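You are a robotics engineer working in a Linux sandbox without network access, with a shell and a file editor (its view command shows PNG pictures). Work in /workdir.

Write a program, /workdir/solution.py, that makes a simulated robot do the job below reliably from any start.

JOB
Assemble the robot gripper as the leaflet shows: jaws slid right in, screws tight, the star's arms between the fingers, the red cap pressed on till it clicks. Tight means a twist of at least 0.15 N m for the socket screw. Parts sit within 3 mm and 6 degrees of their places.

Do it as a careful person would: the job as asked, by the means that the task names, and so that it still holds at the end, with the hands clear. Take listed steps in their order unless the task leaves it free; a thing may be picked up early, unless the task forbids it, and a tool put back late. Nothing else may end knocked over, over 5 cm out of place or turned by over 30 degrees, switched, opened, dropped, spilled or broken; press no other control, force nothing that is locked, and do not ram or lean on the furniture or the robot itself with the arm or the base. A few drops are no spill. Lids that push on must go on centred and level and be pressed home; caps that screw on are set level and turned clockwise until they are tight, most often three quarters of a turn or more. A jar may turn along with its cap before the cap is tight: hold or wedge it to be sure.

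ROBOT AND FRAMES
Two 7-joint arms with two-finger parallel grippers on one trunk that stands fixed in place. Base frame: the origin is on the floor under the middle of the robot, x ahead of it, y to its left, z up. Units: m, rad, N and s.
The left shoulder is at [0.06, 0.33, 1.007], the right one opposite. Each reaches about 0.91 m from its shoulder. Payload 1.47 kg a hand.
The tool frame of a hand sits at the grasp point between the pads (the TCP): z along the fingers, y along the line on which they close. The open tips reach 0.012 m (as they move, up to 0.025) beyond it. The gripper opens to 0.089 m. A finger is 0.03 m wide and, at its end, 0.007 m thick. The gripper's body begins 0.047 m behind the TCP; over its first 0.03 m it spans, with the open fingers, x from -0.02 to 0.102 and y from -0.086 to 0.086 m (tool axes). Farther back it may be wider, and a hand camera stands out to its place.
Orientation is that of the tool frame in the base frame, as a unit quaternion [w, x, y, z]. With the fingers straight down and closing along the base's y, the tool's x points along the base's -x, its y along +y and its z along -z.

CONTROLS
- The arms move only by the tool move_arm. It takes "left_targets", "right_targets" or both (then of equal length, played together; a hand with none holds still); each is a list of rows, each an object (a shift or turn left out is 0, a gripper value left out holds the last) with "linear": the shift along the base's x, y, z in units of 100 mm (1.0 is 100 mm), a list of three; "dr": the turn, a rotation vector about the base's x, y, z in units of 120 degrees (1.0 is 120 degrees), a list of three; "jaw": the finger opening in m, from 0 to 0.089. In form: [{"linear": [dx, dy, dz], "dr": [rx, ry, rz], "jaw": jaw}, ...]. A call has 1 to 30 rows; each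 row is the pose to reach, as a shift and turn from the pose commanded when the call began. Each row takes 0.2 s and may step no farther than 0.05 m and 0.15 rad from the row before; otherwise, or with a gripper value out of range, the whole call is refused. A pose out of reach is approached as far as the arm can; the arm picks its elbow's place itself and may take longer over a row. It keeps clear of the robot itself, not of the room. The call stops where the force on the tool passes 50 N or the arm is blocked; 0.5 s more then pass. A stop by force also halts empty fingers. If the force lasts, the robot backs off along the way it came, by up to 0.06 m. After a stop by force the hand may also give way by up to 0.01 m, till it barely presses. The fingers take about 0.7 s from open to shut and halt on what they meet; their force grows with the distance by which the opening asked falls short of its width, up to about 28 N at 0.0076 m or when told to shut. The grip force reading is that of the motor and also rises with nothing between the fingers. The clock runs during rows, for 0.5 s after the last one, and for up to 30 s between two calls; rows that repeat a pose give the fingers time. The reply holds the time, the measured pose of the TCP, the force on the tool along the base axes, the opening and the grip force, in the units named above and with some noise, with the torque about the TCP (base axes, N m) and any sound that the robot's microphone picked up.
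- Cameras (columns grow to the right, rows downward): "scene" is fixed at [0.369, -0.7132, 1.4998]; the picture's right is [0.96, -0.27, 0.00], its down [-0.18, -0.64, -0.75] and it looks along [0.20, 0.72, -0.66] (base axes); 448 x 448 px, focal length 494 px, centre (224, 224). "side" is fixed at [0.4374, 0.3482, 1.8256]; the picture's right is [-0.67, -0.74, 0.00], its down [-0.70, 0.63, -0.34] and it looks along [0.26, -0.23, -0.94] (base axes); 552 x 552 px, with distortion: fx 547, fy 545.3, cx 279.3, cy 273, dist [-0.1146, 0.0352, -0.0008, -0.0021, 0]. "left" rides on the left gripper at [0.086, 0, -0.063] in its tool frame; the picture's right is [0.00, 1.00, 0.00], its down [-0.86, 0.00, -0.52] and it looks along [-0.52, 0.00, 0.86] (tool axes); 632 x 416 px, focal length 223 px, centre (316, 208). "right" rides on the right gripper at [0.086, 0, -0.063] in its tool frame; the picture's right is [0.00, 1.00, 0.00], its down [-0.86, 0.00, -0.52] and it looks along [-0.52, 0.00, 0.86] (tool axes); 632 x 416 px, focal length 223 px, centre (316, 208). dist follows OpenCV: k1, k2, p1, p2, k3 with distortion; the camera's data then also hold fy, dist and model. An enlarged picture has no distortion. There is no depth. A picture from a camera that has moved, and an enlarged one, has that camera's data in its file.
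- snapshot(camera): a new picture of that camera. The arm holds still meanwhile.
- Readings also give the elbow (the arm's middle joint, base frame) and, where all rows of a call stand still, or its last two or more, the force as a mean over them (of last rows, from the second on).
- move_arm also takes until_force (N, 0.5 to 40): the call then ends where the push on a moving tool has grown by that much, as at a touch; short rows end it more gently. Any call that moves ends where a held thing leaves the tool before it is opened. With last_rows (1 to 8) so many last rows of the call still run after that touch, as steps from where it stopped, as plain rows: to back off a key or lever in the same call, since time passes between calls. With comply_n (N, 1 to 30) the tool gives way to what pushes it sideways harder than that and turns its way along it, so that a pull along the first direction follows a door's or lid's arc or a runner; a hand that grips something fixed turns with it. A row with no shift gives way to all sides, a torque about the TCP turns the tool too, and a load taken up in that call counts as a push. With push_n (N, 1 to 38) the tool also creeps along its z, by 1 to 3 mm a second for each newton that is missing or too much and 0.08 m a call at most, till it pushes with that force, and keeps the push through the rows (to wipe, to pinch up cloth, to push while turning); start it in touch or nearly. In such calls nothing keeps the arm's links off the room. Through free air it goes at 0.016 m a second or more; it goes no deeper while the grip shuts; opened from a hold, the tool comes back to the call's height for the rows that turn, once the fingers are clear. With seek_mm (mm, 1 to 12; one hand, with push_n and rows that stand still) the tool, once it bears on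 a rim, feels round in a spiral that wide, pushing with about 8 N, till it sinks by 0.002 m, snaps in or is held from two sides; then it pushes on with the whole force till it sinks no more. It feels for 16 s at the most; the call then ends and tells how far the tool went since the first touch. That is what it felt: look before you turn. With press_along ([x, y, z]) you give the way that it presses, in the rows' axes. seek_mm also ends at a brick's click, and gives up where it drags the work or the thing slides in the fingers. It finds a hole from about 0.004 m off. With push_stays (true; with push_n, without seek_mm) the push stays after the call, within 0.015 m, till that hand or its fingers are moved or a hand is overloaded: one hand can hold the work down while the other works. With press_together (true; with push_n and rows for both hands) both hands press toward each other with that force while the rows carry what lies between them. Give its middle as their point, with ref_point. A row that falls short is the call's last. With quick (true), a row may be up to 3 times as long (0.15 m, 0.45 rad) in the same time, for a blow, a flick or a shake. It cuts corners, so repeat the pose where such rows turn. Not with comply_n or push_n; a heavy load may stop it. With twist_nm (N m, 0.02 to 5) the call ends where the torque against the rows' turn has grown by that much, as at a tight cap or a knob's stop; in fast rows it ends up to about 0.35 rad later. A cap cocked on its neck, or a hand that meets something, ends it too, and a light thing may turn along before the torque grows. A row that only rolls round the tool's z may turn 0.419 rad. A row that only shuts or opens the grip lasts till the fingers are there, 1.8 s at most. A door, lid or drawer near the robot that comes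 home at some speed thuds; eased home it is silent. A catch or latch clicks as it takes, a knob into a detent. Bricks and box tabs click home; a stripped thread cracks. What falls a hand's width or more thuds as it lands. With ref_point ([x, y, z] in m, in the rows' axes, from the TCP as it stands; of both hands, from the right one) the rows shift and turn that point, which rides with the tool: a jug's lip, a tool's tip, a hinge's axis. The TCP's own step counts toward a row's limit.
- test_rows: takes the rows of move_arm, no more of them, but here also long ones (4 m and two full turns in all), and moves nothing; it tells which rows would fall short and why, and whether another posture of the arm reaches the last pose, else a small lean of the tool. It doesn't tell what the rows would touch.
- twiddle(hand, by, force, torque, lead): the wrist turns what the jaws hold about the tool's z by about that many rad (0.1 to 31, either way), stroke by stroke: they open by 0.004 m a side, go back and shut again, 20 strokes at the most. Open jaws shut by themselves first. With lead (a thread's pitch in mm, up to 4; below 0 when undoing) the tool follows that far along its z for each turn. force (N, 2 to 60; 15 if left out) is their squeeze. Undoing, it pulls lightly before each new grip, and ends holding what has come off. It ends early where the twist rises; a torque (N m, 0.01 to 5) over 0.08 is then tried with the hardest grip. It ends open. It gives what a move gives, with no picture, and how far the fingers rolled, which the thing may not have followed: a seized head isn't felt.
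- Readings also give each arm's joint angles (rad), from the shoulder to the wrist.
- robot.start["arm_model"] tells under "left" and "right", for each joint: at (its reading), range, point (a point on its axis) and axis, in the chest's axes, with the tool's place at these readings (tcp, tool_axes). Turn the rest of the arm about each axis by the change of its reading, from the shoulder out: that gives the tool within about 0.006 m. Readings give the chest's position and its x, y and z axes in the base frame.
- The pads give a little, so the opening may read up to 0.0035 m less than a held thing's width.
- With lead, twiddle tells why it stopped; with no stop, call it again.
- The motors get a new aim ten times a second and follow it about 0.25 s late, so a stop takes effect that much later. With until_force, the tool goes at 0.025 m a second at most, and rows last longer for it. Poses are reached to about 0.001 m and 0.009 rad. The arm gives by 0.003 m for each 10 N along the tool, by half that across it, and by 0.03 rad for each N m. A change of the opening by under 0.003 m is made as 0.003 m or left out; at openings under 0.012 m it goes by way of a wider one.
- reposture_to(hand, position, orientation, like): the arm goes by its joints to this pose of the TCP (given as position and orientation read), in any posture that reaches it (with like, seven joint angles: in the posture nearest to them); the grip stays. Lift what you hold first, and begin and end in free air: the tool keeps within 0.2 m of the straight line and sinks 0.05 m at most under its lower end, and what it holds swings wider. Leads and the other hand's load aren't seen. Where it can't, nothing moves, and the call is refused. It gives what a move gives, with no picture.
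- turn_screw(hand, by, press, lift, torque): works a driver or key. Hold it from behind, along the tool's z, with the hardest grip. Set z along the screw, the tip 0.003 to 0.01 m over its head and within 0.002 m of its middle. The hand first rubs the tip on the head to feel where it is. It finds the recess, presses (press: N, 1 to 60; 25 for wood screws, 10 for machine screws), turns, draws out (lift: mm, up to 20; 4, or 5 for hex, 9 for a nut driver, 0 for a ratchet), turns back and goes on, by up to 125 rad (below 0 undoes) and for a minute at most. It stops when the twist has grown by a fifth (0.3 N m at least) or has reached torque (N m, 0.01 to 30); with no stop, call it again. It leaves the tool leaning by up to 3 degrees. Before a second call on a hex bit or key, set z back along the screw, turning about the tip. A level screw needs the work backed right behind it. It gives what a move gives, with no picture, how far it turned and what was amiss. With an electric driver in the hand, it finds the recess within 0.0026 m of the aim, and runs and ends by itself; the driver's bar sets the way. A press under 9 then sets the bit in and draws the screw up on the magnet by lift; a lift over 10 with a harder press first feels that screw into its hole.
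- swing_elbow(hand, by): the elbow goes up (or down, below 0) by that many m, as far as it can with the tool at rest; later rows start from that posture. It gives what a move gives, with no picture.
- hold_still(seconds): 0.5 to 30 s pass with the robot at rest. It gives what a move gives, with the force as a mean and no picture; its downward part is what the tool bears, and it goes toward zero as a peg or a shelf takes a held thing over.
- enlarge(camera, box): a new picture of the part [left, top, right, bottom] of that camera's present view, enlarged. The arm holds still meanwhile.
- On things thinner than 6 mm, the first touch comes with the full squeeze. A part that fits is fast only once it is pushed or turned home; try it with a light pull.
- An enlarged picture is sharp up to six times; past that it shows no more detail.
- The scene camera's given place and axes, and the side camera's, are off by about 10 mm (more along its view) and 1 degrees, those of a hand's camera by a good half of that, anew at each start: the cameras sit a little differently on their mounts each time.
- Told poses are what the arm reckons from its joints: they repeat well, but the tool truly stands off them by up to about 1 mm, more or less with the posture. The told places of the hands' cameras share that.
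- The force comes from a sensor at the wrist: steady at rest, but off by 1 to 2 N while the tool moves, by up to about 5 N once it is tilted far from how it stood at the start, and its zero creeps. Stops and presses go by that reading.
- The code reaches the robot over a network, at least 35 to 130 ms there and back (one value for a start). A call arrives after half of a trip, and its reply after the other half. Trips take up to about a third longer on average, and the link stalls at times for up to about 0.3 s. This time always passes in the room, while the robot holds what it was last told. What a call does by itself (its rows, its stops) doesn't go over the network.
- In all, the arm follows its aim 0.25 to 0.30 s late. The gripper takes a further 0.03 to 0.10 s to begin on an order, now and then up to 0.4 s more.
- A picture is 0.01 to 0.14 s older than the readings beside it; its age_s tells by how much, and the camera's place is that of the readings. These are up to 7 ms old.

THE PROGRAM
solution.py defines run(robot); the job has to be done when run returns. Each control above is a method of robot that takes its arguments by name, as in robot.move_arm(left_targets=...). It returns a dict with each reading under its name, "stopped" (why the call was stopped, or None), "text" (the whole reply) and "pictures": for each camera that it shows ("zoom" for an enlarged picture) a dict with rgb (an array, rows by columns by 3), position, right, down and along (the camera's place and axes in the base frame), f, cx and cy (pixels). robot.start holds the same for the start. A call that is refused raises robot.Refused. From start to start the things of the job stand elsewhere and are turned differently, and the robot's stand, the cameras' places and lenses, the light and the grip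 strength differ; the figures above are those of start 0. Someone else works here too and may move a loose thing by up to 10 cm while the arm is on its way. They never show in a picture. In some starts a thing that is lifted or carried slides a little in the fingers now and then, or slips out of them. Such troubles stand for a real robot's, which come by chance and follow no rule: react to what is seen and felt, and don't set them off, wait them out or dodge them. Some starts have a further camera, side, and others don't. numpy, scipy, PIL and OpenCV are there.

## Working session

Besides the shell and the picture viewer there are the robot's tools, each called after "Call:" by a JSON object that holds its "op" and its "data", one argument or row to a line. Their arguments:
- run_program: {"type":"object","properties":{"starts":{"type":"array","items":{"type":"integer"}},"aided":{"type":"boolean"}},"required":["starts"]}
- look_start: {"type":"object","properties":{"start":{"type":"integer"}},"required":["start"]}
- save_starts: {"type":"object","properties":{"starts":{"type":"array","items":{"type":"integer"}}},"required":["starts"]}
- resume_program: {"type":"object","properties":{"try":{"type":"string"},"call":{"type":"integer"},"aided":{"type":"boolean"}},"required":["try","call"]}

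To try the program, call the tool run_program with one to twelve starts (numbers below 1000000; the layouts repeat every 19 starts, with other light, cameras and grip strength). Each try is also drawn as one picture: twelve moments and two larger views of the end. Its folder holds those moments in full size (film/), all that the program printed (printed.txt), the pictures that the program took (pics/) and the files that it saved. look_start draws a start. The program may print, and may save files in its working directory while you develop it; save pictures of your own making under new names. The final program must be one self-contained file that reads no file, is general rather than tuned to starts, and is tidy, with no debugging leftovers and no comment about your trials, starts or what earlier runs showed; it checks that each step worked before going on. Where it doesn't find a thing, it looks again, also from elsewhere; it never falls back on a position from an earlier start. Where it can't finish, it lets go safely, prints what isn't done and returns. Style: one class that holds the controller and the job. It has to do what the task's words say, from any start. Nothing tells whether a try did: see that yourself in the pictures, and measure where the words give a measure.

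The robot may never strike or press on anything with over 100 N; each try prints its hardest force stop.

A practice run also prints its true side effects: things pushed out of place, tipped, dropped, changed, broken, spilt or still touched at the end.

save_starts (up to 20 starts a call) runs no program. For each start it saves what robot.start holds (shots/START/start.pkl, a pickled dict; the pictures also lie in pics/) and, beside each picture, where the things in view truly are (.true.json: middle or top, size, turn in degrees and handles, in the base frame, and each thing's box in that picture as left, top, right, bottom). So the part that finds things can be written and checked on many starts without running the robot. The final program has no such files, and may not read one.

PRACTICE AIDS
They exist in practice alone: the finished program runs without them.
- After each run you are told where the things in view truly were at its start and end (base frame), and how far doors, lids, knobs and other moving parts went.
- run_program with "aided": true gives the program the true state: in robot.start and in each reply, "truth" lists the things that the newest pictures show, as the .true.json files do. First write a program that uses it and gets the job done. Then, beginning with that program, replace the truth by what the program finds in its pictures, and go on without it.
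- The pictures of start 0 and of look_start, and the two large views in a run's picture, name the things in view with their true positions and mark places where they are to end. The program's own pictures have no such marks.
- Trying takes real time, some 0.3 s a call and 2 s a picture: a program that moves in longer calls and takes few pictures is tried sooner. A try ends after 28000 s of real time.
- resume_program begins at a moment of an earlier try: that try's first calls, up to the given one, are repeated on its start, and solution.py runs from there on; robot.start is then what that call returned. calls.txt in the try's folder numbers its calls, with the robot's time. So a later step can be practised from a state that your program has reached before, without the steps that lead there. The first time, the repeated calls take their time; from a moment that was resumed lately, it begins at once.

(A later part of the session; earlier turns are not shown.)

```bash
cd /workdir && cat src/g_handle.py
```

```text
    # ------------------------------------------------------------ measuring things

    def look_at(self, arm, shape, place, margin=0.01):
        return self.look(arm, carry(place, grid(*zip(shape.low - margin, shape.high + margin))))

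    def viewpoint(self, arm, point, yaw, aside):
        """A handy pose over the skyline, near the given yaw, from which the camera looks down on a point."""
        choices = []
        for turn in np.arange(-6, 6) * 30 * DEG:
            tool = self.aloft(arm, tool_pose(point, yaw + turn))
            for _ in range(3):
                camera = tool @ arm.mount
                ray = camera[:3, :3] @ (aside, -0.45, 1)
                miss = point - camera[:3, 3] - ray * (point[2] - camera[2, 3]) / min(ray[2], -0.3)
                tool = self.aloft(arm, tool_pose(tool[:3, 3] + miss * (1, 1, 0), yaw + turn))
            room = clearance(self.clutter, carry(tool, hand_corners(20)), 0.04).min()
            choices.append((self.strain(arm, tool) + 0.3 * abs(turn) + 8 * (1 + tool[2, 2]) - 100 * room, tool))
        return min(choices, key=lambda choice: choice[0])[1]

    def measure(self, arm, shape, place, yaw, others):
        """Looks closely at a loose thing from two sides. Gives its pose, the match and the views."""
        middle, views = carry(place, shape.middle), []
        for aside in (-0.3, 0.3):
            self.travel(arm, self.viewpoint(arm, middle, yaw, aside))
            yaw = lean_and_yaw(arm.tool)[1]
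            views.append(self.look_at(arm, shape, place, 0.012))
        first = place #DEV
        place, match = fit_loose(views, shape, place, others)
        self.note("  inspect", [k for k, m in self.models.items() if m is shape][0], (place - first)[:3, 3] / MM, match, norm(turn_between(place, first)) / DEG) #DEV
        self.show(views, shape, place) #DEV
        return place, match, views

    def inspect(self, arm, thing, yaw):
        """Measures a loose thing before it is taken. Fails if it isn't where it was."""
        shape, others = thing.shape, self.scene(thing)
        place, match, views = self.measure(arm, shape, thing.place, yaw, others)
        if match < 0.3:
            raise RuntimeError(f"the {thing.kind} is not where it was")
        sunk = self.bench - lowest(shape, place)
        if sunk > -3.5 * MM and clearance(others, carry(raised(place, sunk), shape.skin)).min() > -1 * MM:
            self.shift_frame(arm, UP * np.clip(sunk / 2, -1 * MM, 1 * MM), views)
            place = fit_place(views, shape, raised(place, sunk), (1, 1, 0, 0, 0, 1), (0.7, 0.4), others)[0]
        self.note("  sunk", sunk / MM, lowest(shape, place) - self.bench) #DEV
        thing.place = place

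    def measure_grip(self, arm):
        """Measures how the held thing sits in the fingers. It may have swung or slid, most likely downward."""
        shape, expected = arm.held.shape, arm.tool @ arm.grip
        if arm.held.kind == "key" and shows_tip(arm.grip, arm.opening):
            self.measure_key(arm, self.look(arm, carry(expected, square(0.018, 0.018))))
            return
        view = self.look_at(arm, shape, expected)
        pads, others = arm.tool @ pose(UP * (tip_reach(arm.opening) - 4 * MM)), self.scene(arm.held)
        place, match = fit_place([view], shape, expected, (0.5, 0.4, 0.25, 0.7, 2, 0.7), (1, 0.5, 0.25), others, pads)
        first = match #DEV
        if match < 0.6:
            coarse, best = shrunk(view, 200 / view.f), max(match + 0.08, 0.4)
            swung = [pads @ mm(ry=pitch) @ inv(pads) @ expected
                     for pitch in (0, -3, 3, -7, 7, -12, 12, -20, 20, -30, 30)]
            slides = grid(np.arange(-12, 12.1, 0.8), [0], np.arange(-8, 20, 0.8)) * MM @ arm.tool[:3, :3].T
            starts = sorted((best_match([coarse], shape, [each], slides) for each in swung), key=lambda each: each[0])
            starts += [best_match([coarse], shape, swung[:7], heights[:, None] * MM * UP)
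                       for heights in np.arange(-30, 30, 0.5).reshape(6, -1)]
            for _, start in starts[-9:]:
                slid, seen = fit_place([view], shape, start, (0.8, 0.4, 2, 0.7, 3, 0.7), (1, 0.5, 0.25), others, pads)
                aside = norm((slid @ inv(expected) @ pads - pads)[:2, 3])
                score = seen - min(0.03 * aside / MM + 0.008 * norm(turn_between(slid, expected)) / DEG, 0.17)
                if score > best:
                    place, match, best = slid, seen, score
        self.note("  grip", self.apart(pads, expected, place), first, match, arm.opening) #DEV
        self.show([view], shape, place) #DEV
        if match < 0.25:
            raise self.failure(arm, arm.tool, f"the {arm.held.kind} sits askew in the fingers")
        arm.grip = inv(arm.tool) @ place

    def take_bearings(self, arm):
        """A view of the assembly, by which the hand's place is set right."""
        view = self.look(arm, carry(self.body.place, np.array([(x, y, z) for x, y in arc(0.064, 0, 360)
                                                                for z in (0.07, 0.125)] + [UP * 0.16])))
        place, match = fit_place([view], self.body.shape, self.body.place, (1.5, 1.5, 1.5, 0, 0, 0),
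                                 (1.5, 0.7, 0.3, 0.2), self.scene(self.body))
        self.note("  bearings", (self.body.place - place)[:3, 3] / MM, match, arm.base_error / MM) #DEV
        if match > 0.35:
            self.shift_frame(arm, (self.body.place - place)[:3, 3], [view])
        return view

    def locate(self, views, thing, wide=False):
        """Measures a fitted thing, which has some play on its seat. Gives the match."""
        others = self.scene(thing, *[arm.held for arm in self.arms.values()])
        starts = [thing.place]
        if wide:
            starts += [thing.place @ stray for stray in STRAYS.get(thing.kind, ())]
        fits = [fit_place(views, thing.shape, start, PLAY[thing.kind], (1.5, 0.7, 0.3), others, start)
                for start in starts]
        place, match = max(fits, key=lambda result: result[1] + 0.08 * (result is fits[0]))
        self.note("  locate", thing.kind, self.apart(thing.place, thing.place, place), match, self.truth(thing.kind, place)) #DEV
        self.show(views, thing.shape, place, others) #DEV
        if match > 0.35:
            self.displace(thing, place @ inv(thing.place))
        return match

    def displace(self, thing, motion):
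        """Notes that a thing has moved, and with it all that sits on it."""
        thing.place = rigid(motion @ thing.place)
        for other in self.things:
            if other.seat and other.seat.host is thing and other.kind != "cover":
                self.displace(other, motion)

    # ------------------------------------------------------------ handling things

    def take(self, thing, plan):
        """Closes the fingers on a thing, after a last look from just above it, if it shows from there."""
        arm, grasp = plan.arm, plan.grasp
        back = pose(-UP * (grasp.depth + 0.01))
        self.set_opening(arm, grasp.width + 2 * plan.gap)
        self.travel(arm, plan.start @ grasp.tool @ back)
        view = self.look_at(arm, thing.shape, thing.place)
        others = self.scene(thing)
        start, match = fit_place([view], thing.shape, plan.start, (0.4, 0.4, 0.4, 0, 0, 1), (1, 0.5, 0.25), others)
        shown, whole = (len(visible_edges(view, thing.shape, start, screens)[0]) for screens in (others, ()))
        self.note("  before", self.apart(arm.tool, plan.start, start), match) #DEV
        self.show([view], thing.shape, start) #DEV
        tool = start @ grasp.tool
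        if match < 0.33 and shown > 0.3 * whole:
            raise self.failure(arm, tool, f"the {thing.kind} is not where it was")
        if self.move(arm, tool @ back, tool, step=0.004, until_force=5):
            self.note("  touched", self.apart(arm.tool, tool, arm.tool), arm.force) #DEV
            if norm((tool - arm.tool)[:3, 3]) > max(0.4 * grasp.depth, 2.5 * MM):
                self.go(arm, tool @ back)
                raise self.failure(arm, tool, f"the fingers met something beside the {thing.kind}")
            self.go(arm, raised(self.aim(arm), 0.7 * MM))
        self.set_opening(arm, 0)
        self.note("  closed", arm.opening, grasp.width, arm.force, self.apart(arm.tool, tool, arm.tool)) #DEV
        if not -4.5 * MM < arm.opening - grasp.width < 2 * MM:
            self.set_opening(arm, grasp.width + 2 * plan.gap)
            raise self.failure(arm, tool, f"the fingers did not close on the {thing.kind}")
        thing.place = start @ plan.likeness
        arm.held, arm.grip = thing, inv(arm.tool) @ thing.place

    def lift(self, arm, height=BERTH):
        self.go(arm, raised(self.aim(arm), height), step=0.007)

    def let_go(self, arm, wider=5 * MM):
        """Opens the fingers a little and takes them up and off the thing."""
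        thing = arm.held
        thing.place, arm.held = arm.tool @ arm.grip, None
        self.set_opening(arm, arm.opening + wider)
        rise = carry(thing.place, thing.shape.hull)[:, 2].max() + 0.012 - carry(arm.tool, hand_corners(20))[:, 2].min()
        clear = raised(self.aim(arm), rise)
        self.arrive(arm, clear, self.aloft(arm, clear), step=0.012)

    def shifted_to(self, arm, point):
        """The aim that takes the held thing's foot to a point by a shift alone, which leaves its lean as measured."""
        return pose(point - (arm.tool @ arm.grip - arm.tool + self.aim(arm))[:3, 3]) @ self.aim(arm)

    def set_down(self, arm, place):
        """Lowers the held thing to a place till it touches, and lets go."""
        self.travel(arm, raised(place, 0.03) @ inv(arm.grip))
        with contextlib.suppress(RuntimeError):
            self.measure_grip(arm)
        tool = place @ inv(arm.grip)
        self.move(arm, raised(tool, 0.02), raised(tool, -2 * MM), step=2 * MM, until_force=3)
        tips_over = all(place[2, :3] @ rest.place[2, :3] < 0.8 for rest in arm.held.shape.rests)
        self.let_go(arm, 30 * MM if tips_over else 5 * MM)
        self.stock_known &= not tips_over

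    def leave(self, arm, seat, place):
        """Leaves the held thing at a stop."""
        thing = arm.held
        if seat:
            self.insert(arm, seat)
            self.let_go(arm)
            thing.place = seat.host.place @ seat.offset
        else:
            self.set_down(arm, place)

    def put_aside(self, arm):
        """Leaves the held thing at the stop that suits the way it now sits in the fingers."""
        stops, obstacles = self.stops(arm.held), self.scene(arm.held)
        grasps = [Record(tool=inv(arm.grip), width=arm.opening, depth=0)]
        strain, crowding = self.rough_costs(grasps, stops, obstacles, 2.5 * MM)
        costs = strain[HANDS.index(arm.name)]
        costs = costs + self.proven(costs, crowding, grasps, stops, obstacles, 2.5 * MM)
        if np.isfinite(costs.min()):
            self.leave(arm, *stops[costs.argmin()])

    def lay_down(self, arm):
        """Lowers the held thing onto a free spot, however it hangs in the fingers, and lets go."""
        spot = self.free_spots(arm.held)[1 + HANDS.index(arm.name)]
        tool = tool_pose(spot, heading(spot - arm.shoulder) + np.pi)
        tool = raised(tool, max(tip_reach(arm.opening), spot[2] - lowest(arm.held.shape, tool @ arm.grip)))
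        self.travel(arm, raised(tool, 0.04))
        self.move(arm, raised(tool, -0.02), step=2 * MM, until_force=3)
        self.let_go(arm, 20 * MM)

    def release_place(self, seat):
        """Where a part is let go. A screw has play enough to lean a little toward the robot,
        which helps to reach a far seat."""
        height = FALLS.get((seat.kind, seat.host.kind), 0.5 * MM * (seat.kind == "jaw"))
        place = raised(seat.host.place @ seat.offset, height)
        if seat.host.kind != "finger":
            return place
        away = min(norm((place[:3, 3] - arm.shoulder)[:2]) for arm in self.arms.values())
        return nudged(place, turn=(0, np.interp(away, (0.66, 0.7), (0, -3 * DEG)), 0), pivot=carry(place, UP * 0.01))

    def insert(self, arm, seat):
        """Slides the held part onto its seat. Where it catches, it backs off, measures and tries a little aside."""
        fall = FALLS.get((seat.kind, seat.host.kind), 0)
        depth = seat.depth - fall
        way = -np.eye(3)[0 if seat.kind == "jaw" else 2]
        steps = np.r_[np.arange(depth + 0.002, depth - 0.004, -1.2 * MM), np.arange(depth - 0.004, 0.002, -2.5 * MM),
                      1 * MM, 0, 0 if fall else -1.2 * MM]

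        def place_at(short):
            return self.release_place(seat) @ pose(-way * short)

        def is_in():
            return depth - norm((arm.tool @ arm.grip - place_at(0))[:3, 3]) > SEATS[seat.kind][3] * MM

        self.travel(arm, place_at(depth + HOVER) @ inv(arm.grip))
        for aside in {"sleeve": SIDESTEPS + SLEEVE_AIM, "key": 2.2 * SIDESTEPS}.get(seat.kind, SIDESTEPS):
            self.measure_grip(arm)
            view = self.take_bearings(arm) if seat.host.fitted else self.look_at(arm, seat.host.shape, seat.host.place)
            if seat.host is not self.body:
                self.locate([view], seat.host)
            aside = aside[0] * (UP if seat.kind == "jaw" else arm.tool[:3, 0]) + aside[1] * arm.tool[:3, 1]
            self.arrive(arm, place_at(depth + 0.004) @ inv(arm.grip), until_force=10)
            free = arm.force #DEV
            self.play(arm, [self.shifted_to(arm, place_at(short)[:3, 3] + aside * short / depth) for short in steps],
                      until_force=7)
            self.note("  insert", bool(self.reply["stopped"]), self.apart(place_at(0), place_at(0), arm.tool @ arm.grip), arm.force - free, self.sounds()) #DEV
            if not is_in() and seat.kind != "key":
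                with contextlib.suppress(RuntimeError):
                    self.measure_grip(arm)
            if is_in():
                return
            self.arrive(arm, self.shifted_to(arm, place_at(depth + 0.008)[:3, 3]), step=0.006)
        raise self.failure(arm, arm.tool, f"the {seat.kind} does not go in")
```

```bash
cd /workdir && cat src/h_job.py
```

```text
    # ------------------------------------------------------------ the key

    def sweep(self, arm, grip, screw):
        """The key's yaws from which and to which an arm can turn it clockwise over a screw."""
        over = carry(screw.place, UP * (SCREW_HEAD + 0.01))
        yaws = heading(over - arm.shoulder) - heading(inv(grip)[:3, 0]) + np.arange(126, -127, -2) * DEG
        tools = np.array([pose(over, UP * yaw) for yaw in yaws]) @ inv(grip)
        runs = ndimage.label(np.isfinite(self.strain(arm, tools)))[0]
        return yaws[runs == np.bincount(runs)[1:].argmax() + 1][[0, -1]] if runs.any() else yaws[[0, 0]]

    def plan_key(self, key):
        """Holds the handle by its ends, leaning no more than it takes to reach the screws with long strokes."""
        best = Record(cost=np.inf)
        for arm, start, pitch in itertools.product(self.arms.values(), alike(key.shape, key.place), range(0, 37, 2)):
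            tool = mm(z=108, rz=90) @ FINGERS_DOWN @ mm(ry=pitch) @ pose(UP * (0.019 - tip_reach(0.076)))
            grasp = Record(tool=tool, width=0.076, depth=0.038)
            sixths = np.array([(np.ptp(self.sweep(arm, inv(tool), screw)) - 10 * DEG) // HEX
                               for screw in self.each("screw") if not screw.tight])
            if sixths.min() > 0:
                cost = (6 * (1 / sixths).sum() + 0.02 * pitch
                        + self.exact_crowding(grasp, (None, start), self.scene(key), 6 * MM)[0]
                        + self.strain(arm, np.array([start, raised(start, 0.065)]) @ tool).max())
                if cost < best.cost:
                    best = Record(cost=cost, arm=arm, grasp=grasp, gap=6 * MM, start=start,
                                  likeness=inv(start) @ key.place)
        if np.isinf(best.cost):
            raise RuntimeError("there is no way to reach the screws with the key")
        return best

    def measure_key(self, arm, view):
        """Measures how the key sits in the fingers: its swing by the tip in a close view, its slide by the handle."""
        key = arm.tool @ arm.grip
        wide = self.look_at(arm, arm.held.shape, key)
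        for slides, swings in ((range(-4, 15, 2), range(-15, 16)), ([0], range(-2, 3))):
            key = best_of(fit_place([wide], arm.held.shape, raised(key, -slide * MM), (0.4, 2, 2, 0, 0, 1),
                                    (1, 0.5, 0.25), axes=key) for slide in slides)[0]
            starts = [key @ KEY_HANDLE @ mm(rx=angle) @ inv(KEY_HANDLE) for angle in swings]
            key, match = best_of(fit_place([view], self.models["tip"], start, (0, 0, 0, 0.7, 0.7, 0),
                                           (1, 0.5, 0.25, 0.12), axes=start @ KEY_HANDLE) for start in starts)
        self.note("  tip", self.apart(key, arm.tool @ arm.grip, key), match) #DEV
        self.show([view], self.models["tip"], key); self.show([wide], arm.held.shape, key) #DEV
        if match < 0.38:
            raise RuntimeError("the key sits askew in the fingers")
        arm.grip = inv(arm.tool) @ key

    def sight_socket(self, arm, screw):
        """Measures the key's tip and, in the same picture, the place and turn of the screw's socket."""
        view = self.look(arm, np.r_[carry(arm.tool @ arm.grip, square(0.018, 0.018)),
                                    carry(raised(screw.place, 0.024), square(0.01, 0.01))])
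        self.measure_key(arm, view)
        others = self.scene(screw)
        head, match = fit_place([view], screw.shape, screw.place, (2, 2, 0, 0, 0, 0), (1.5, 0.7, 0.3, 0.15), others)
        if match < 0.3:
            raise RuntimeError("the screw is not where it was")
        before = screw.place #DEV
        fits = [fit_place([view], self.models["socket"], start, (0, 0, 0.3, 0, 0, 15), (0.3, 0.15, 0.1),
                          others + [(screw.shape, head)]) for start in spun(head, 4, period=HEX)]
        screw.place = best_of(fits)[0]
        self.note("  socket", self.apart(np.eye(4), before, screw.place), match, best_of(fits)[1]) #DEV
        self.show([view], self.models["socket"], screw.place, others + [(screw.shape, head)]) #DEV
        screw.place[:3, 3] = head[:3, 3]

    def turn_key(self, arm, angle, shift=0 * UP, **options):
        """Turns the key about the upright through its tip. Gives why it stopped, or None."""
        aim, count = self.aim(arm), int(abs(angle) / 0.14) + 1
        return self.play(arm, [nudged(aim, shift * share, UP * angle * share, (aim @ arm.grip)[:3, 3])
                               for share in np.arange(1, count + 1) / count], **options)

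    def engage(self, arm, screw):
        """Lowers the key's tip to the socket's floor, rubbing it round if it stands on the rim.
        Tells whether it is in."""
        head = carry(screw.place, UP * SCREW_HEAD)
        depth, rim = -3 * MM, 0
        for radius in (0, 0.6 * MM, 1.2 * MM):
            spots = [head + (x, y, -depth - 1 * MM) for x, y in arc(radius, 0, 400, count=11 if radius else 1)]
            poses = [nudged(self.shifted_to(arm, spot), turn=UP * 0.14 * np.sin(k * np.pi / 2), pivot=spot)
                     for k, spot in enumerate(spots)]
            poses += [self.shifted_to(arm, head - UP * each) for each in np.arange(depth + MM, SOCKET + 7 * MM, MM)]
            self.play(arm, poses, until_force=7 if radius else 4)
            depth = head[2] - (arm.tool @ arm.grip)[2, 3]
            self.note("   engage", radius, ((arm.tool @ arm.grip)[:3, 3] - head) / MM, arm.force, bool(self.reply["stopped"])) #DEV
            rim = min(rim, depth)
            if depth > rim + 0.6 * SOCKET:
                return depth < 1.6 * SOCKET
        return False

    def stroke(self, arm, screw):
        """Sets the key into a screw and turns it as far as the arm can, or till the screw is tight; meanwhile it
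        keeps the jaw from creeping out of its slot. Tells whether the key went in."""
        first, last = self.sweep(arm, arm.grip, screw)
        if first - last < HEX + 5 * DEG:
            raise RuntimeError("the key can't be turned as it is held")

        def over(height):
            yaw = first - (first - heading(screw.place[:3, 0])) % HEX
            return pose(carry(screw.place, UP * (SCREW_HEAD + height)), UP * yaw) @ inv(arm.grip)

        def yaw_at(tool):
            return (first + last) / 2 + wrap(heading((tool @ arm.grip)[:3, 0]) - (first + last) / 2)

        for _ in range(2):
            self.turn_key(arm, yaw_at(over(0)) - yaw_at(self.aim(arm)))
            self.arrive(arm, pose(over(0)[:3, 0] * (-0.006, -0.006, 0)) @ over(KEY_HOVER))
            self.sight_socket(arm, screw)
            if abs(yaw_at(over(0)) - yaw_at(arm.tool)) < HEX / 2:
                break
        self.arrive(arm, over(KEY_HOVER), over(0.003), step=0.012)
        engaged = self.engage(arm, screw)
        if engaged:
            screw.place[2, 3] += ((arm.tool @ arm.grip - screw.place)[2, 3] + SOCKET - SCREW_HEAD) / 2
            start = yaw_at(self.aim(arm))
            inward = (self.body.place - screw.place)[:3, 3] * (1, 1, 0)
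            inward *= np.clip(norm(inward) - SCREW_CIRCLE, 0, 1.2 * MM) / norm(inward)
            sink = SCREW_LEAD * (start - last) - 0.5 * MM
            stopped = self.turn_key(arm, last - start, inward - UP * sink, twist_nm=0.2)
            turned = start - yaw_at(arm.tool) - BACKLASH
            screw.place = nudged(screw.place, inward / 2 - UP * SCREW_LEAD * turned, -UP * turned)
            self.note("   turned", self.astray(screw) / MM, turned / DEG, bool(stopped), arm.force, arm.torque, ((arm.tool @ arm.grip)[:3, 3] - carry(screw.place, UP * SCREW_HEAD)) / MM) #DEV
            twist = 0
            for _ in range(5 if stopped else 0):
                self.turn_key(arm, -3 * DEG)
                twist = arm.torque[2]
                self.note("   twist", arm.torque, arm.force, self.sounds()) #DEV
                if twist > TIGHT:
                    break
            screw.tight = twist > TIGHT
            self.turn_key(arm, BACKLASH + 0.15 * twist)
        self.go(arm, raised(self.aim(arm), 0.008), step=0.002)
        self.note("   out", arm.force) #DEV
        self.go(arm, self.shifted_to(arm, carry(screw.place, UP * (SCREW_HEAD + KEY_HOVER))), step=0.015)
        return engaged

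    def tighten(self, arm, screw, grip):
        """Drives a screw home stroke by stroke. Breaks off once the key has slid far from the given grip."""
        middle = np.mean(self.sweep(arm, arm.grip, screw))
        self.travel(arm, pose(carry(screw.place, UP * (SCREW_HEAD + KEY_HOVER)), UP * middle) @ inv(arm.grip))
        self.take_bearings(arm)
        misses = 0
        for _ in range(60):
            misses = 0 if self.stroke(arm, screw) else misses + 1
            if screw.tight or separation(arm.grip @ KEY_HANDLE, grip @ KEY_HANDLE) > 0.02:
                return
            if misses > 4:
                raise RuntimeError("the key does not go into the screw")
        raise RuntimeError("the screw does not get tight")

    def tighten_screws(self):
        """Takes the key from its holder, tightens the screws and puts it back."""
        key = self.each("key")[0]
        plan = self.plan_key(key)
        self.inspect(plan.arm, key, lean_and_yaw(plan.start @ plan.grasp.tool)[1])
        plan = self.plan_key(key)
        arm, seat = plan.arm, key.seat
        self.take(key, plan)
        key.seat, key.fitted, grip = None, False, arm.grip
        self.lift(arm, seat.depth + 0.005)
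        for screw in self.each("screw"):
            if not screw.tight:
                self.tighten(arm, screw, grip)
                self.checkpoint("screw") #DEV
            if not screw.tight:
                break
        self.put(arm, seat)
        self.review()

    # ------------------------------------------------------------ the leaflet's steps

    def seats(self, kind):
        """The seats for this kind of part that are still empty."""
        host, offsets, depth, _ = SEATS.get(kind, (None, [], 0, 0))
        taken = [thing.seat for thing in self.each(kind) if thing.seat]
        return [Record(kind=kind, host=thing, offset=offset, depth=depth * MM)
                for thing in self.each(host) for offset in offsets
                if not any(seat.host is thing and seat.offset is offset for seat in taken)]

    @staticmethod
    def astray(thing):
        """How far a fitted thing is off its seat: along the seat's x, y and z, and turned about its z."""
        error = inv(thing.seat.host.place @ thing.seat.offset) @ thing.place
        folds = thing.shape.folds
        return np.r_[error[:3, 3], wrap(heading(error[:3, 0]), 2 * np.pi / folds) if folds else 0]

    def press(self, arm, force, way):
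        """Presses straight down in small steps till it clicks or the force or the way is spent, and eases off again.
        The arm gives sideways under the load, which each step sets right. Tells whether it clicked."""
        aim, tool, free = self.aim(arm), arm.tool, arm.force
        for _ in range(round(way / PRESS_STEP)):
            self.go(arm, pose((tool - arm.tool)[:3, 3] * (1.5, 1.5, 0) - UP * PRESS_STEP) @ self.aim(arm))
            self.note("  press", arm.force - free, (arm.tool - tool)[:3, 3] / MM, self.sounds()) #DEV
            clicked = any(word in self.reply["text"].partition("heard:")[2] for word in ("snap", "click"))
            if clicked or arm.force[2] - free[2] > force:
                break
        self.go(arm, raised(aim, (arm.tool - aim)[2, 3]), step=0.008)
        return clicked

    def poke(self, spot, yaw, force):
        """Presses on a spot with the shut fingers. Tells whether it clicked or the fingers got down to the spot."""
        arm = self.arms[self.working]
        facing = heading(spot - arm.shoulder) + np.pi
        tool = self.within_reach(arm, tool_pose(spot + UP * 0.06, facing + wrap(yaw - facing, np.pi)))
        tool[:3, 3] += spot - carry(tool, UP * tip_reach(0))
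        tool = raised(tool, 7 * MM * norm(tool[:2, 2]))
        self.set_opening(arm, 0)
        self.travel(arm, raised(tool, 0.03))
        self.take_bearings(arm)
        self.go(arm, raised(tool, 0.02))
        done = self.press(arm, force, 0.034) or (arm.tool - tool)[2, 3] < 2 * MM
        self.note("  pressed", done, (arm.tool - tool)[:3, 3] / MM) #DEV
        self.go(arm, raised(tool, 0.03))
        return done

    def press_cap(self, cap):
        """Presses a cap that has not clicked once more."""
        cap.tight = self.poke(carry(cap.seat.host.place @ cap.seat.offset, UP * cap.shape.high[2]), 0, 32)
        if not cap.tight:
            raise RuntimeError("the cap does not click")

    def tap_sleeve(self, sleeve):
        """Taps a sleeve that has stuck in the bore on its rim, at each slot in turn, till it drops."""
        slots = [self.body.place @ mm(rz=angle) for angle in THIRDS]
        for slot in sorted(slots, key=lambda slot: slot[:3, 0] @ sleeve.place[:3, 2]):
            if self.strayed(sleeve):
                self.poke(carry(slot, np.array([9, 0, 83]) * MM), heading(slot[:3, 0]), 5)
                self.review()

    def put(self, arm, seat):
        """Fits the held thing, lets go of it and checks that it sits right."""
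        thing = arm.held
        self.insert(arm, seat)
        thing.seat, thing.fitted = seat, True
        if thing.kind == "cap":
            thing.tight = self.press(arm, 26, 0.055)
        self.let_go(arm)
        thing.place = seat.host.place @ seat.offset
        if self.locate([self.look_at(arm, thing.shape, thing.place)], thing) < 0.35 or self.strayed(thing):
            self.review()

    def fit_part(self, kind):
        """Takes the handiest loose part of a kind to its seat, or to where it can be gripped anew."""
        seats, plans = self.seats(kind), []
        for thing in self.each(kind, fitted=False):
            with contextlib.suppress(RuntimeError):
                plans.append((self.plan(thing, seats), thing))
        if not plans:
            raise RuntimeError(f"no {kind} is in sight and within reach")
        plan, thing = min(plans, key=lambda each: each[0].cost + 0.5 * (each[0].arm.name != self.working))
        self.note("FIT", kind, thing.place[:3, 3], thing.place[2, 2]) #DEV
        self.inspect(plan.arm, thing, lean_and_yaw(plan.start @ plan.grasp.tool)[1])
        plan = self.plan(thing, seats, plan.arm)
        self.note("  plan", plan.arm.name, plan.cost, plan.grasp.depth, plan.grasp.cost, np.arccos(-plan.grasp.tool[2, 2]) / DEG, plan.seat is None) #DEV
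        self.take(thing, plan)
        self.lift(plan.arm)
        if plan.final:
            self.put(plan.arm, plan.seat)
            self.layovers.clear()
        else:
            self.leave(plan.arm, plan.seat, plan.end)
            self.layovers.append(plan.end)

    # ------------------------------------------------------------ checking and mending

    def strayed(self, thing):
        """Whether a part that can slide or turn on its seat has done so, or one that is to drop has not."""
        outward, _, high, turn = self.astray(thing)
        strays = {"sleeve": high > 6 * MM, "jaw": outward > 1.8 * MM, "star": abs(turn) > 3 * DEG}
        return strays.get(thing.kind, False)

    def finger_on(self, jaw):
        return next((finger for finger in self.each("finger", fitted=True) if finger.seat.host is jaw), None)

    def review(self):
        """Measures the assembly from three sides, and strikes from it what is no longer there."""
        arm, views = self.arms[self.working], []
        middle = carry(self.body.place, UP * 0.11)
        for turn in (-1.8, 0, 1.8):
            self.travel(arm, self.viewpoint(arm, middle, heading(middle - arm.shoulder) + np.pi + turn, 0))
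            views.append(self.take_bearings(arm))
        for kind in ("sleeve", "piston", "finger", "jaw", "cover", "dowel", "screw", "star", "cap"):
            for thing in self.each(kind, fitted=True):
                if not (thing.seat.host.fitted and self.is_there(views, thing)):
                    self.note("  LOST", kind) #DEV
                    thing.seat, thing.fitted, self.stock_known = None, False, False
        self.reviewed = True

    def is_there(self, views, thing):
        """Measures a fitted part anew. One that the views hardly show counts as there if it is locked in."""
        host = thing.seat.host
        locked = {"sleeve": self.each("piston", fitted=True), "piston": self.each("jaw", fitted=True),
                  "cover": self.each("finger", fitted=True), "jaw": self.finger_on(thing),
                  "dowel": self.finger_on(host)}
        if locked.get(thing.kind):
            return True
        if thing.kind == "screw":
            thing.place[:2, 3] = (host.place @ thing.seat.offset)[:2, 3]
        match = self.locate(views, thing, wide=True)
        if thing.kind == "finger":
            slide = self.astray(thing)[0] / MM
            host.place = host.place @ mm(slide - np.clip(slide, -0.8, 0.8))
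        return match > 0.28 or thing.tight

    def set_right(self, thing):
        """Grips a part that has strayed on its seat (a jaw by its finger) and slides or turns it home."""
        mend = thing.seat.host.place @ thing.seat.offset @ inv(thing.place)
        handle = self.finger_on(thing) or thing
        goal = mend @ handle.place
        plan = self.plan(handle, [])
        plan.likeness = inv(plan.start) @ handle.place
        self.note("MEND", thing.kind, self.astray(thing) / MM) #DEV
        arm = plan.arm
        self.travel(arm, self.aloft(arm, plan.start @ plan.grasp.tool))
        self.take_bearings(arm)
        self.take(handle, plan)
        self.move(arm, goal @ mm(-0.6 * (thing.kind == "jaw")) @ inv(arm.grip), step=1 * MM, until_force=6)
        self.let_go(arm)
        self.displace(thing, mend)
        handle.place = goal
        self.review()

    def free_hand(self):
        """Gets rid of what the working hand still holds, in the best way that is left."""
        arm = self.arms[self.working]
        for way in (self.let_go,) if arm.held and arm.held.fitted else (self.put_aside, self.lay_down):
            if arm.held:
                with contextlib.suppress(RuntimeError):
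                    way(arm)
        if arm.held:
            raise RuntimeError(f"the {arm.held.kind} can't be put down")

    # ------------------------------------------------------------ the whole job

    def prepare(self):
        self.things = []
        for arm in self.arms.values():
            self.reposture(arm, arm.park)
            self.set_opening(arm, 0.03)
        self.find_body()
        self.calibrate()

    def withdraw(self):
        """Takes the working hand clear, empty."""
        arm = self.arms[self.working]
        if arm.held:
            self.move(arm, raised(self.aim(arm), -0.2), step=0.005, until_force=3)
            self.let_go(arm)
        self.park(arm)

    def steps_left(self):
        """What is still to do, in its order, as (words, action)."""
        steps = []
        for kind in SEATS:
            if len(self.each(kind, fitted=True)) < STOCK[kind]:
                steps.append((f"put the {kind} in place", functools.partial(self.fit_part, kind)))
            mend = self.tap_sleeve if kind == "sleeve" else self.set_right
            steps += [(f"set the {kind} right", functools.partial(mend, thing))
                      for thing in self.each(kind, fitted=True) if self.reviewed and self.strayed(thing)]
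            if kind == "key" and sum(screw.tight for screw in self.each("screw")) < STOCK["screw"]:
                steps.append(("tighten the screws", self.tighten_screws))
        steps += [("press the cap home", functools.partial(self.press_cap, cap))
                  for cap in self.each("cap", fitted=True) if not cap.tight]
        if not self.reviewed:
            steps.append(("check the assembly", self.review))
        return steps

    def work(self):
        for _ in range(MOST_STEPS):
            if self.reply["clock"] > 6000: break #DEV
            if not self.steps_left() or self.setbacks > MOST_SETBACKS:
                break
            try:
                self.advance()
            except Exception as trouble:
                print(f"Setback: {trouble}")
                self.note("SETBACK", trouble, "" if type(trouble) is RuntimeError else traceback.format_exc()[-900:]) #DEV
                self.setbacks, self.stock_known = self.setbacks + 1, False
        for finish in (self.free_hand, self.withdraw):
                finish()
        left = [words for words, _ in self.steps_left()]
        print("Not done: " + ", ".join(left) if left else "The gripper is assembled.")

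    def advance(self):
        """Takes the next step; after a setback, it first finds out how things stand."""
        if self.bench is None:
            self.prepare()
        self.free_hand()
        if abs(self.arms[self.working].joints[2]) > 0.9:
            self.park(self.arms[self.working])
        if self.stock_known:
            _, action = self.steps_left()[0]
            self.reviewed = False
            action()
            self.setbacks = 0
        else:
            if self.each("sleeve", fitted=True) and not self.reviewed:
                self.review()
            self.take_stock()
            self.stock_known = True
        self.checkpoint("step") #DEV


def run(robot):
    GripperAssembly(robot).work()
```

```bash
cd /workdir && cat build.py dev_hooks.py | head -120; cat tools/lg.sh; head -c 3000 runs/034_start30/out.txt; sed -n 1,30p runs/034_start30/calls.txt | cut -c1-200
```

```text
"usage: build.py dev [resume.pkl|-] [experiment.py] | final"
import sys,glob,re
src=''.join(open(f).read() for f in sorted(glob.glob('/workdir/src/*.py')))
if sys.argv[1]=='dev':
    res=sys.argv[2] if len(sys.argv)>2 and sys.argv[2]!='-' else None
    src+=f"\nRESUME={res and '/workdir/'+res!r}\nEXPERIMENT=None\n"+open('/workdir/dev_hooks.py').read()
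    if len(sys.argv)>3: src+=open(sys.argv[3]).read()
else:
    src=''.join(l for l in src.splitlines(True) if '#DEV' not in l)
compile(src,'solution.py','exec')
open('/workdir/solution.py','w').write(src)


import pickle, time, traceback, os, resource
np.set_printoptions(precision=3, suppress=True, linewidth=220)
KIND={'bronze guide sleeve':'sleeve','piston':'piston','blue chip cover':'cover','black base jaw':'jaw','dowel pin':'dowel','aluminium finger':'finger','brass pusher star':'star','socket screw':'screw','tee handle hex key':'key','red retaining cap':'cap'}
class Proxy:
    def __init__(s, robot): s.r, s.n, s.start, s.Refused, s.truth, s.log = robot, 0, robot.start, robot.Refused, robot.start.get('truth'), open('replies.txt', 'w')
    def __getattr__(s, name):
        def call(**kw):
            s.n += 1; out = getattr(s.r, name)(**kw); s.truth = out.get('truth') or s.truth
            if name not in ('enlarge', 'snapshot'): print('##', s.n, name, {k: (len(v) if k.endswith('targets') else v) for k, v in kw.items()}, out['text'].replace('\n', ' | '), file=s.log, flush=True)
            return out
        return call
class Dev(GripperAssembly):
    shots = 0
    def note(s, *a):
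        def f(x):
            if isinstance(x, (float, np.floating)): return f'{x:.4f}' if abs(x) < 0.1 else f'{x:.2f}'
            if isinstance(x, np.ndarray): return '[' + ' '.join(f'{v:.3f}' if abs(x).max() < 1.2 and x.size == 3 and x[2] > 0.7 else f'{v:.2f}' if abs(x).max() < 1 else f'{v:.1f}' for v in x.ravel()) + ']'
            return str(x)
        with open('out.txt', 'a') as o: print(f"{s.reply['clock']:.0f}s #{s.robot.n}", *map(f, a), file=o)
    def apart(s, axes, a, b): return np.r_[(b - a)[:3, 3] @ axes[:3, :3] / MM, turn_between(a, b) @ axes[:3, :3] / DEG]
    def sounds(s): return [l for l in s.reply['text'].split('\n') if 'sound' in l.lower() or 'hear' in l.lower()] or ''
    def truth(s, kind, place):
        c = [t for t in s.robot.truth or [] if KIND.get(t['name']) == kind]
        if not c: return ''
        t = min(c, key=lambda t: norm(t['centre'] - place[:3, 3])); return f"truth {t['centre']} yaw {t['yaw']} tilt {t['tilt']} {t['foot_top_z']}"
    def show(s, views, shape, place, screens=()):
        for view in views:
            im = (255 * (view.rgb / 255.) ** 0.7).astype(np.uint8)
            for u, v in pixels(view, carry(inv(view.camera) @ place, visible_edges(view, shape, place, screens)[0])): cv2.circle(im, (int(u * 16), int(v * 16)), 18, (255, 0, 255), -1, cv2.LINE_AA, 4)
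            s.shots += 1; name = f'o{s.robot.n:04d}_{s.shots % 10}'; cv2.putText(im, name, (3, 16), 0, 0.6, (255, 255, 0), 2); cv2.imwrite(name + '.jpg', im[..., ::-1])
            kind = [k for k, m in s.models.items() if m is shape]
            with open('views.pkl', 'ab') as o: pickle.dump(dict(n=s.robot.n, kind=kind, place=place, png=cv2.imencode('.jpg', view.rgb, [cv2.IMWRITE_JPEG_QUALITY, 97, cv2.IMWRITE_JPEG_SAMPLING_FACTOR, cv2.IMWRITE_JPEG_SAMPLING_FACTOR_444])[1], camera=view.camera, f=view.f, centre=view.centre, tool=getattr(view, 'tool', None), opening=getattr(view, 'opening', 0), things=[(t.kind, t.place, t.fitted) for t in s.things]), o)
    def peek(s, arm, screw):
        if not s.robot.truth: return ''
        s.robot.enlarge(camera=arm.name, box=[216, 60, 416, 300]); return s.truth('screw', screw.place) + s.truth('jaw', screw.place)
    def checkpoint(s, tag):
        s.note('CHECK', tag, time.strftime('%H:%M:%S'), 'cpu', int(time.process_time()), 'MB', resource.getrusage(0).ru_maxrss // 1000)
        for t in s.things: t.shape = None
        pickle.dump(dict(new=1, flags=(s.stock_known, s.reviewed), things=s.things, misses=[], surveys=s.surveys, clutter=s.clutter, working=s.working, survey=Record(inland=s.survey.inland, corner=s.survey.corner),
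                         arms={h: dict(mount=a.mount, mount_error=a.mount_error, base_error=a.base_error, bias=a.bias, grip=a.grip, held=a.held, sent=a.sent) for h, a in s.arms.items()}, start={k: v for k, v in s.first.items() if k in ('arm_model', 'chest position')} | {'pictures': {h: {**s.first['pictures'][h], 'rgb': np.broadcast_to(np.uint8(0), s.first['pictures'][h]['rgb'].shape).shape} for h in HANDS}}), open(f'state_{s.robot.n}.pkl', 'wb'))
        for t in s.things: t.shape = s.models[t.kind]
def make(robot):
    p = Proxy(robot); st = None
    if RESUME:
        st = pickle.load(open(RESUME, 'rb')); [q.update(rgb=np.zeros(q['rgb'], np.uint8)) for q in st['start']['pictures'].values() if isinstance(q['rgb'], tuple)]; p.n = int(RESUME.split('_')[-1][:-4])
        p.start = {**p.hold_still(seconds=0.5), **st['start']}
    j = Dev(p); j.first = p.start
    if st:
        if 'new' in st:
            j.things, j.misses, j.surveys = st['things'], st['misses'], st['surveys']; j.stock_known, j.reviewed = st.get('flags', (True, False))
            for t in j.things:
                t.shape = j.models[t.kind]
                if t.seat: t.seat.offset = min(SEATS[t.kind][1], key=lambda o: abs(o - t.seat.offset).sum())
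            for h, a in j.arms.items(): vars(a).update({'mount': mm(86, 0, -63) @ mm(ry=-31.11) @ mm(rz=90), **st['arms'][h]})
        else:
            for t in st['things']: vars(j.add(t['kind'], t['place'])).update(t)
            for h, a in j.arms.items(): a.mount_error, a.base_error, a.bias, a.grip, held = st['arms'][h]
        j.body = j.things[0]; j.bench = j.body.place[2, 3]; j.clutter, j.working, j.survey = st['clutter'], st['working'], st['survey']
        if hasattr(j.survey, 'bare'): j.survey.inland = 3 * ndimage.distance_transform_edt(j.survey.bare)
        j.read(p.start)
    return j
def run(robot):
    j = make(robot)
    try: (EXPERIMENT or Dev.work)(j)
    except Exception: j.note(traceback.format_exc()[-1500:]); print('FAILED')
awk -v a=$2 -v b=$3 '{n=substr($2,2)+0} n>=a&&n<=b' /workdir/runs/$1/out.txt | grep -vE "plan pass|CHECK|${4:-zzzz}" | sed 's/^[0-9]*s //; s/  */ /g' | cut -c1-${5:-150}
13s #6 body [0.656 0.045 0.739] 0.63
33s #15 mount left [-5.1 0.5 0.7] [0.660 0.050 0.740] [0.66 0.68 0.66 0.66 0.64 0.66]
41s #18 SETBACK it found no way there; nothing moved arm.park)
    ~~~~~~~~~~~~~~^^^^^^^^^^^^^^^
  File "solution.py", line 1315, in reposture
    self.read(self.robot.reposture_to(hand=arm.name, position=(tool[:3, 3] - arm.bias).tolist(),
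              ~~~~~~~~~~~~~~~~~~~~~~~^^^^^^^^^^^^^^^^^^^^^^^^^^^^^^^^^^^^^^^^^^^^^^^^^^^^^^^^^^^
                                      orientation=[w, x, y, z], like=[float(angle) for angle in like]))
                                      ^^^^^^^^^^^^^^^^^^^^^^^^^^^^^^^^^^^^^^^^^^^^^^^^^^^^^^^^^^^^^^^^
  File "solution.py", line 2360, in call
    s.n += 1; out = getattr(s.r, name)(**kw); s.truth = out.get('truth') or s.truth
                    ~~~~~~~~~~~~~~~~~~^^^^^^
           ~~~~~~~~~~~~^^
Refused: it found no way there; nothing moved

51s #24 body [0.661 0.050 0.739] 0.64
71s #33 mount left [-4.9 0.4 0.8] [0.660 0.050 0.740] [0.68 0.67 0.67 0.66 0.64 0.65]
101s #45 mount right [-0.0 -0.5 8.1] [0.660 0.049 0.738] [0.74 0.74 0.63 0.68 0.68 0.67]
158s #73 found rack 0.90 0.90 [0.546 -0.196 0.739] 1.00
158s #73 found holder 0.84 0.84 [0.766 -0.226 0.741] 1.00
158s #73 found key 0.81 0.81 [0.766 -0.226 0.744] 1.00
158s #73 found star 0.96 0.96 [0.656 -0.278 0.740] 1.00
158s #73 found piston 0.78 0.78 [0.541 0.034 0.739] 1.00
158s #73 found finger 0.76 0.76 [0.681 0.246 0.739] 1.00
158s #73 found finger 0.75 0.75 [0.767 0.271 0.739] 1.00
158s #73 found finger 0.63 0.63 [0.693 0.428 0.739] 1.00
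158s #73 found jaw 0.82 0.82 [0.597 0.242 0.739] 1.00
158s #73 found jaw 0.80 0.80 [0.528 0.306 0.738] 1.00
158s #73 found jaw 0.80 0.80 [0.493 0.231 0.738] 1.00
158s #73 found sleeve 0.93 0.93 [0.591 0.178 0.739] 1.00
158s #73 found cover 0.86 0.86 [0.766 0.163 0.740] 1.00
158s #73 found cap 1.00 1.00 [0.766 -0.121 0.740] 1.00
158s #73 found screw 0.64 0.64 [0.566 -0.196 0.743] 1.00
158s #73 found screw 0.61 0.61 [0.566 -0.236 0.744] 1.00
188s #78   inspect screw [-1.4 1.0 0.5] 0.71 7.96
188s #78 found screw 0.55 0.73 [0.550 -0.135 0.743] 1.00
188s #78 found dowel 0.97 0.97 [0.536 -0.090 0.739] 1.00
188s #78 found dowel 0.96 0.96 [0.465 -0.130 0.739] 1.00
188s #78 found dowel 0.91 0.91 [0.760 -0.080 0.739] 1.00
188s #78 CHECK step 15:20:21 cpu 32 MB 309
194s #79   plan pass 0.0050 2090 2 3.54
194s #79 FIT sleeve [0.591 0.178 0.739] 1.00
206s #84   inspect sleeve [-0.722 0.381 0.731] 0.54 2.37
206s #84   sunk -0.45 0.0000
206s #84   plan pass 0.0050 2090 2 3.54
206s #84   plan left 3.54 0.0050 2.58 0.0000 False
215s #87   before [-0.87 0.21 0.43 0.00 -0.00 0.00] 0.73
218s #89   closed 0.0473 0.0472 [0.00 -0.20 0.40] [0.12 0.51 -0.53 0.10 -0.13 -0.07]
220s #90   way [82.8 87.8 89.3 89.3 89.3]
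227s #94   grip [-0.19 0.55 0.26 -0.06 0.02 -01 4.0 s reposture_to
2 5.5 s move_arm
3 8.4 s reposture_to
4 9.7 s move_arm
5 13.0 s move_arm
6 13.1 s enlarge
7 19.7 s move_arm
8 19.9 s enlarge
9 24.0 s move_arm
10 24.1 s enlarge
11 24.3 s enlarge
12 28.4 s move_arm
13 28.5 s enlarge
14 32.7 s move_arm
15 32.8 s enlarge
16 39.4 s move_arm
17 41.3 s move_arm
18 45.2 s reposture_to
19 46.1 s move_arm
20 47.0 s reposture_to
21 47.9 s move_arm
22 51.1 s move_arm
23 51.2 s enlarge
24 58.0 s move_arm
25 58.1 s enlarge
26 62.2 s move_arm
27 62.4 s enlarge
28 62.5 s enlarge
29 66.7 s move_arm
30 66.8 s enlarge
```

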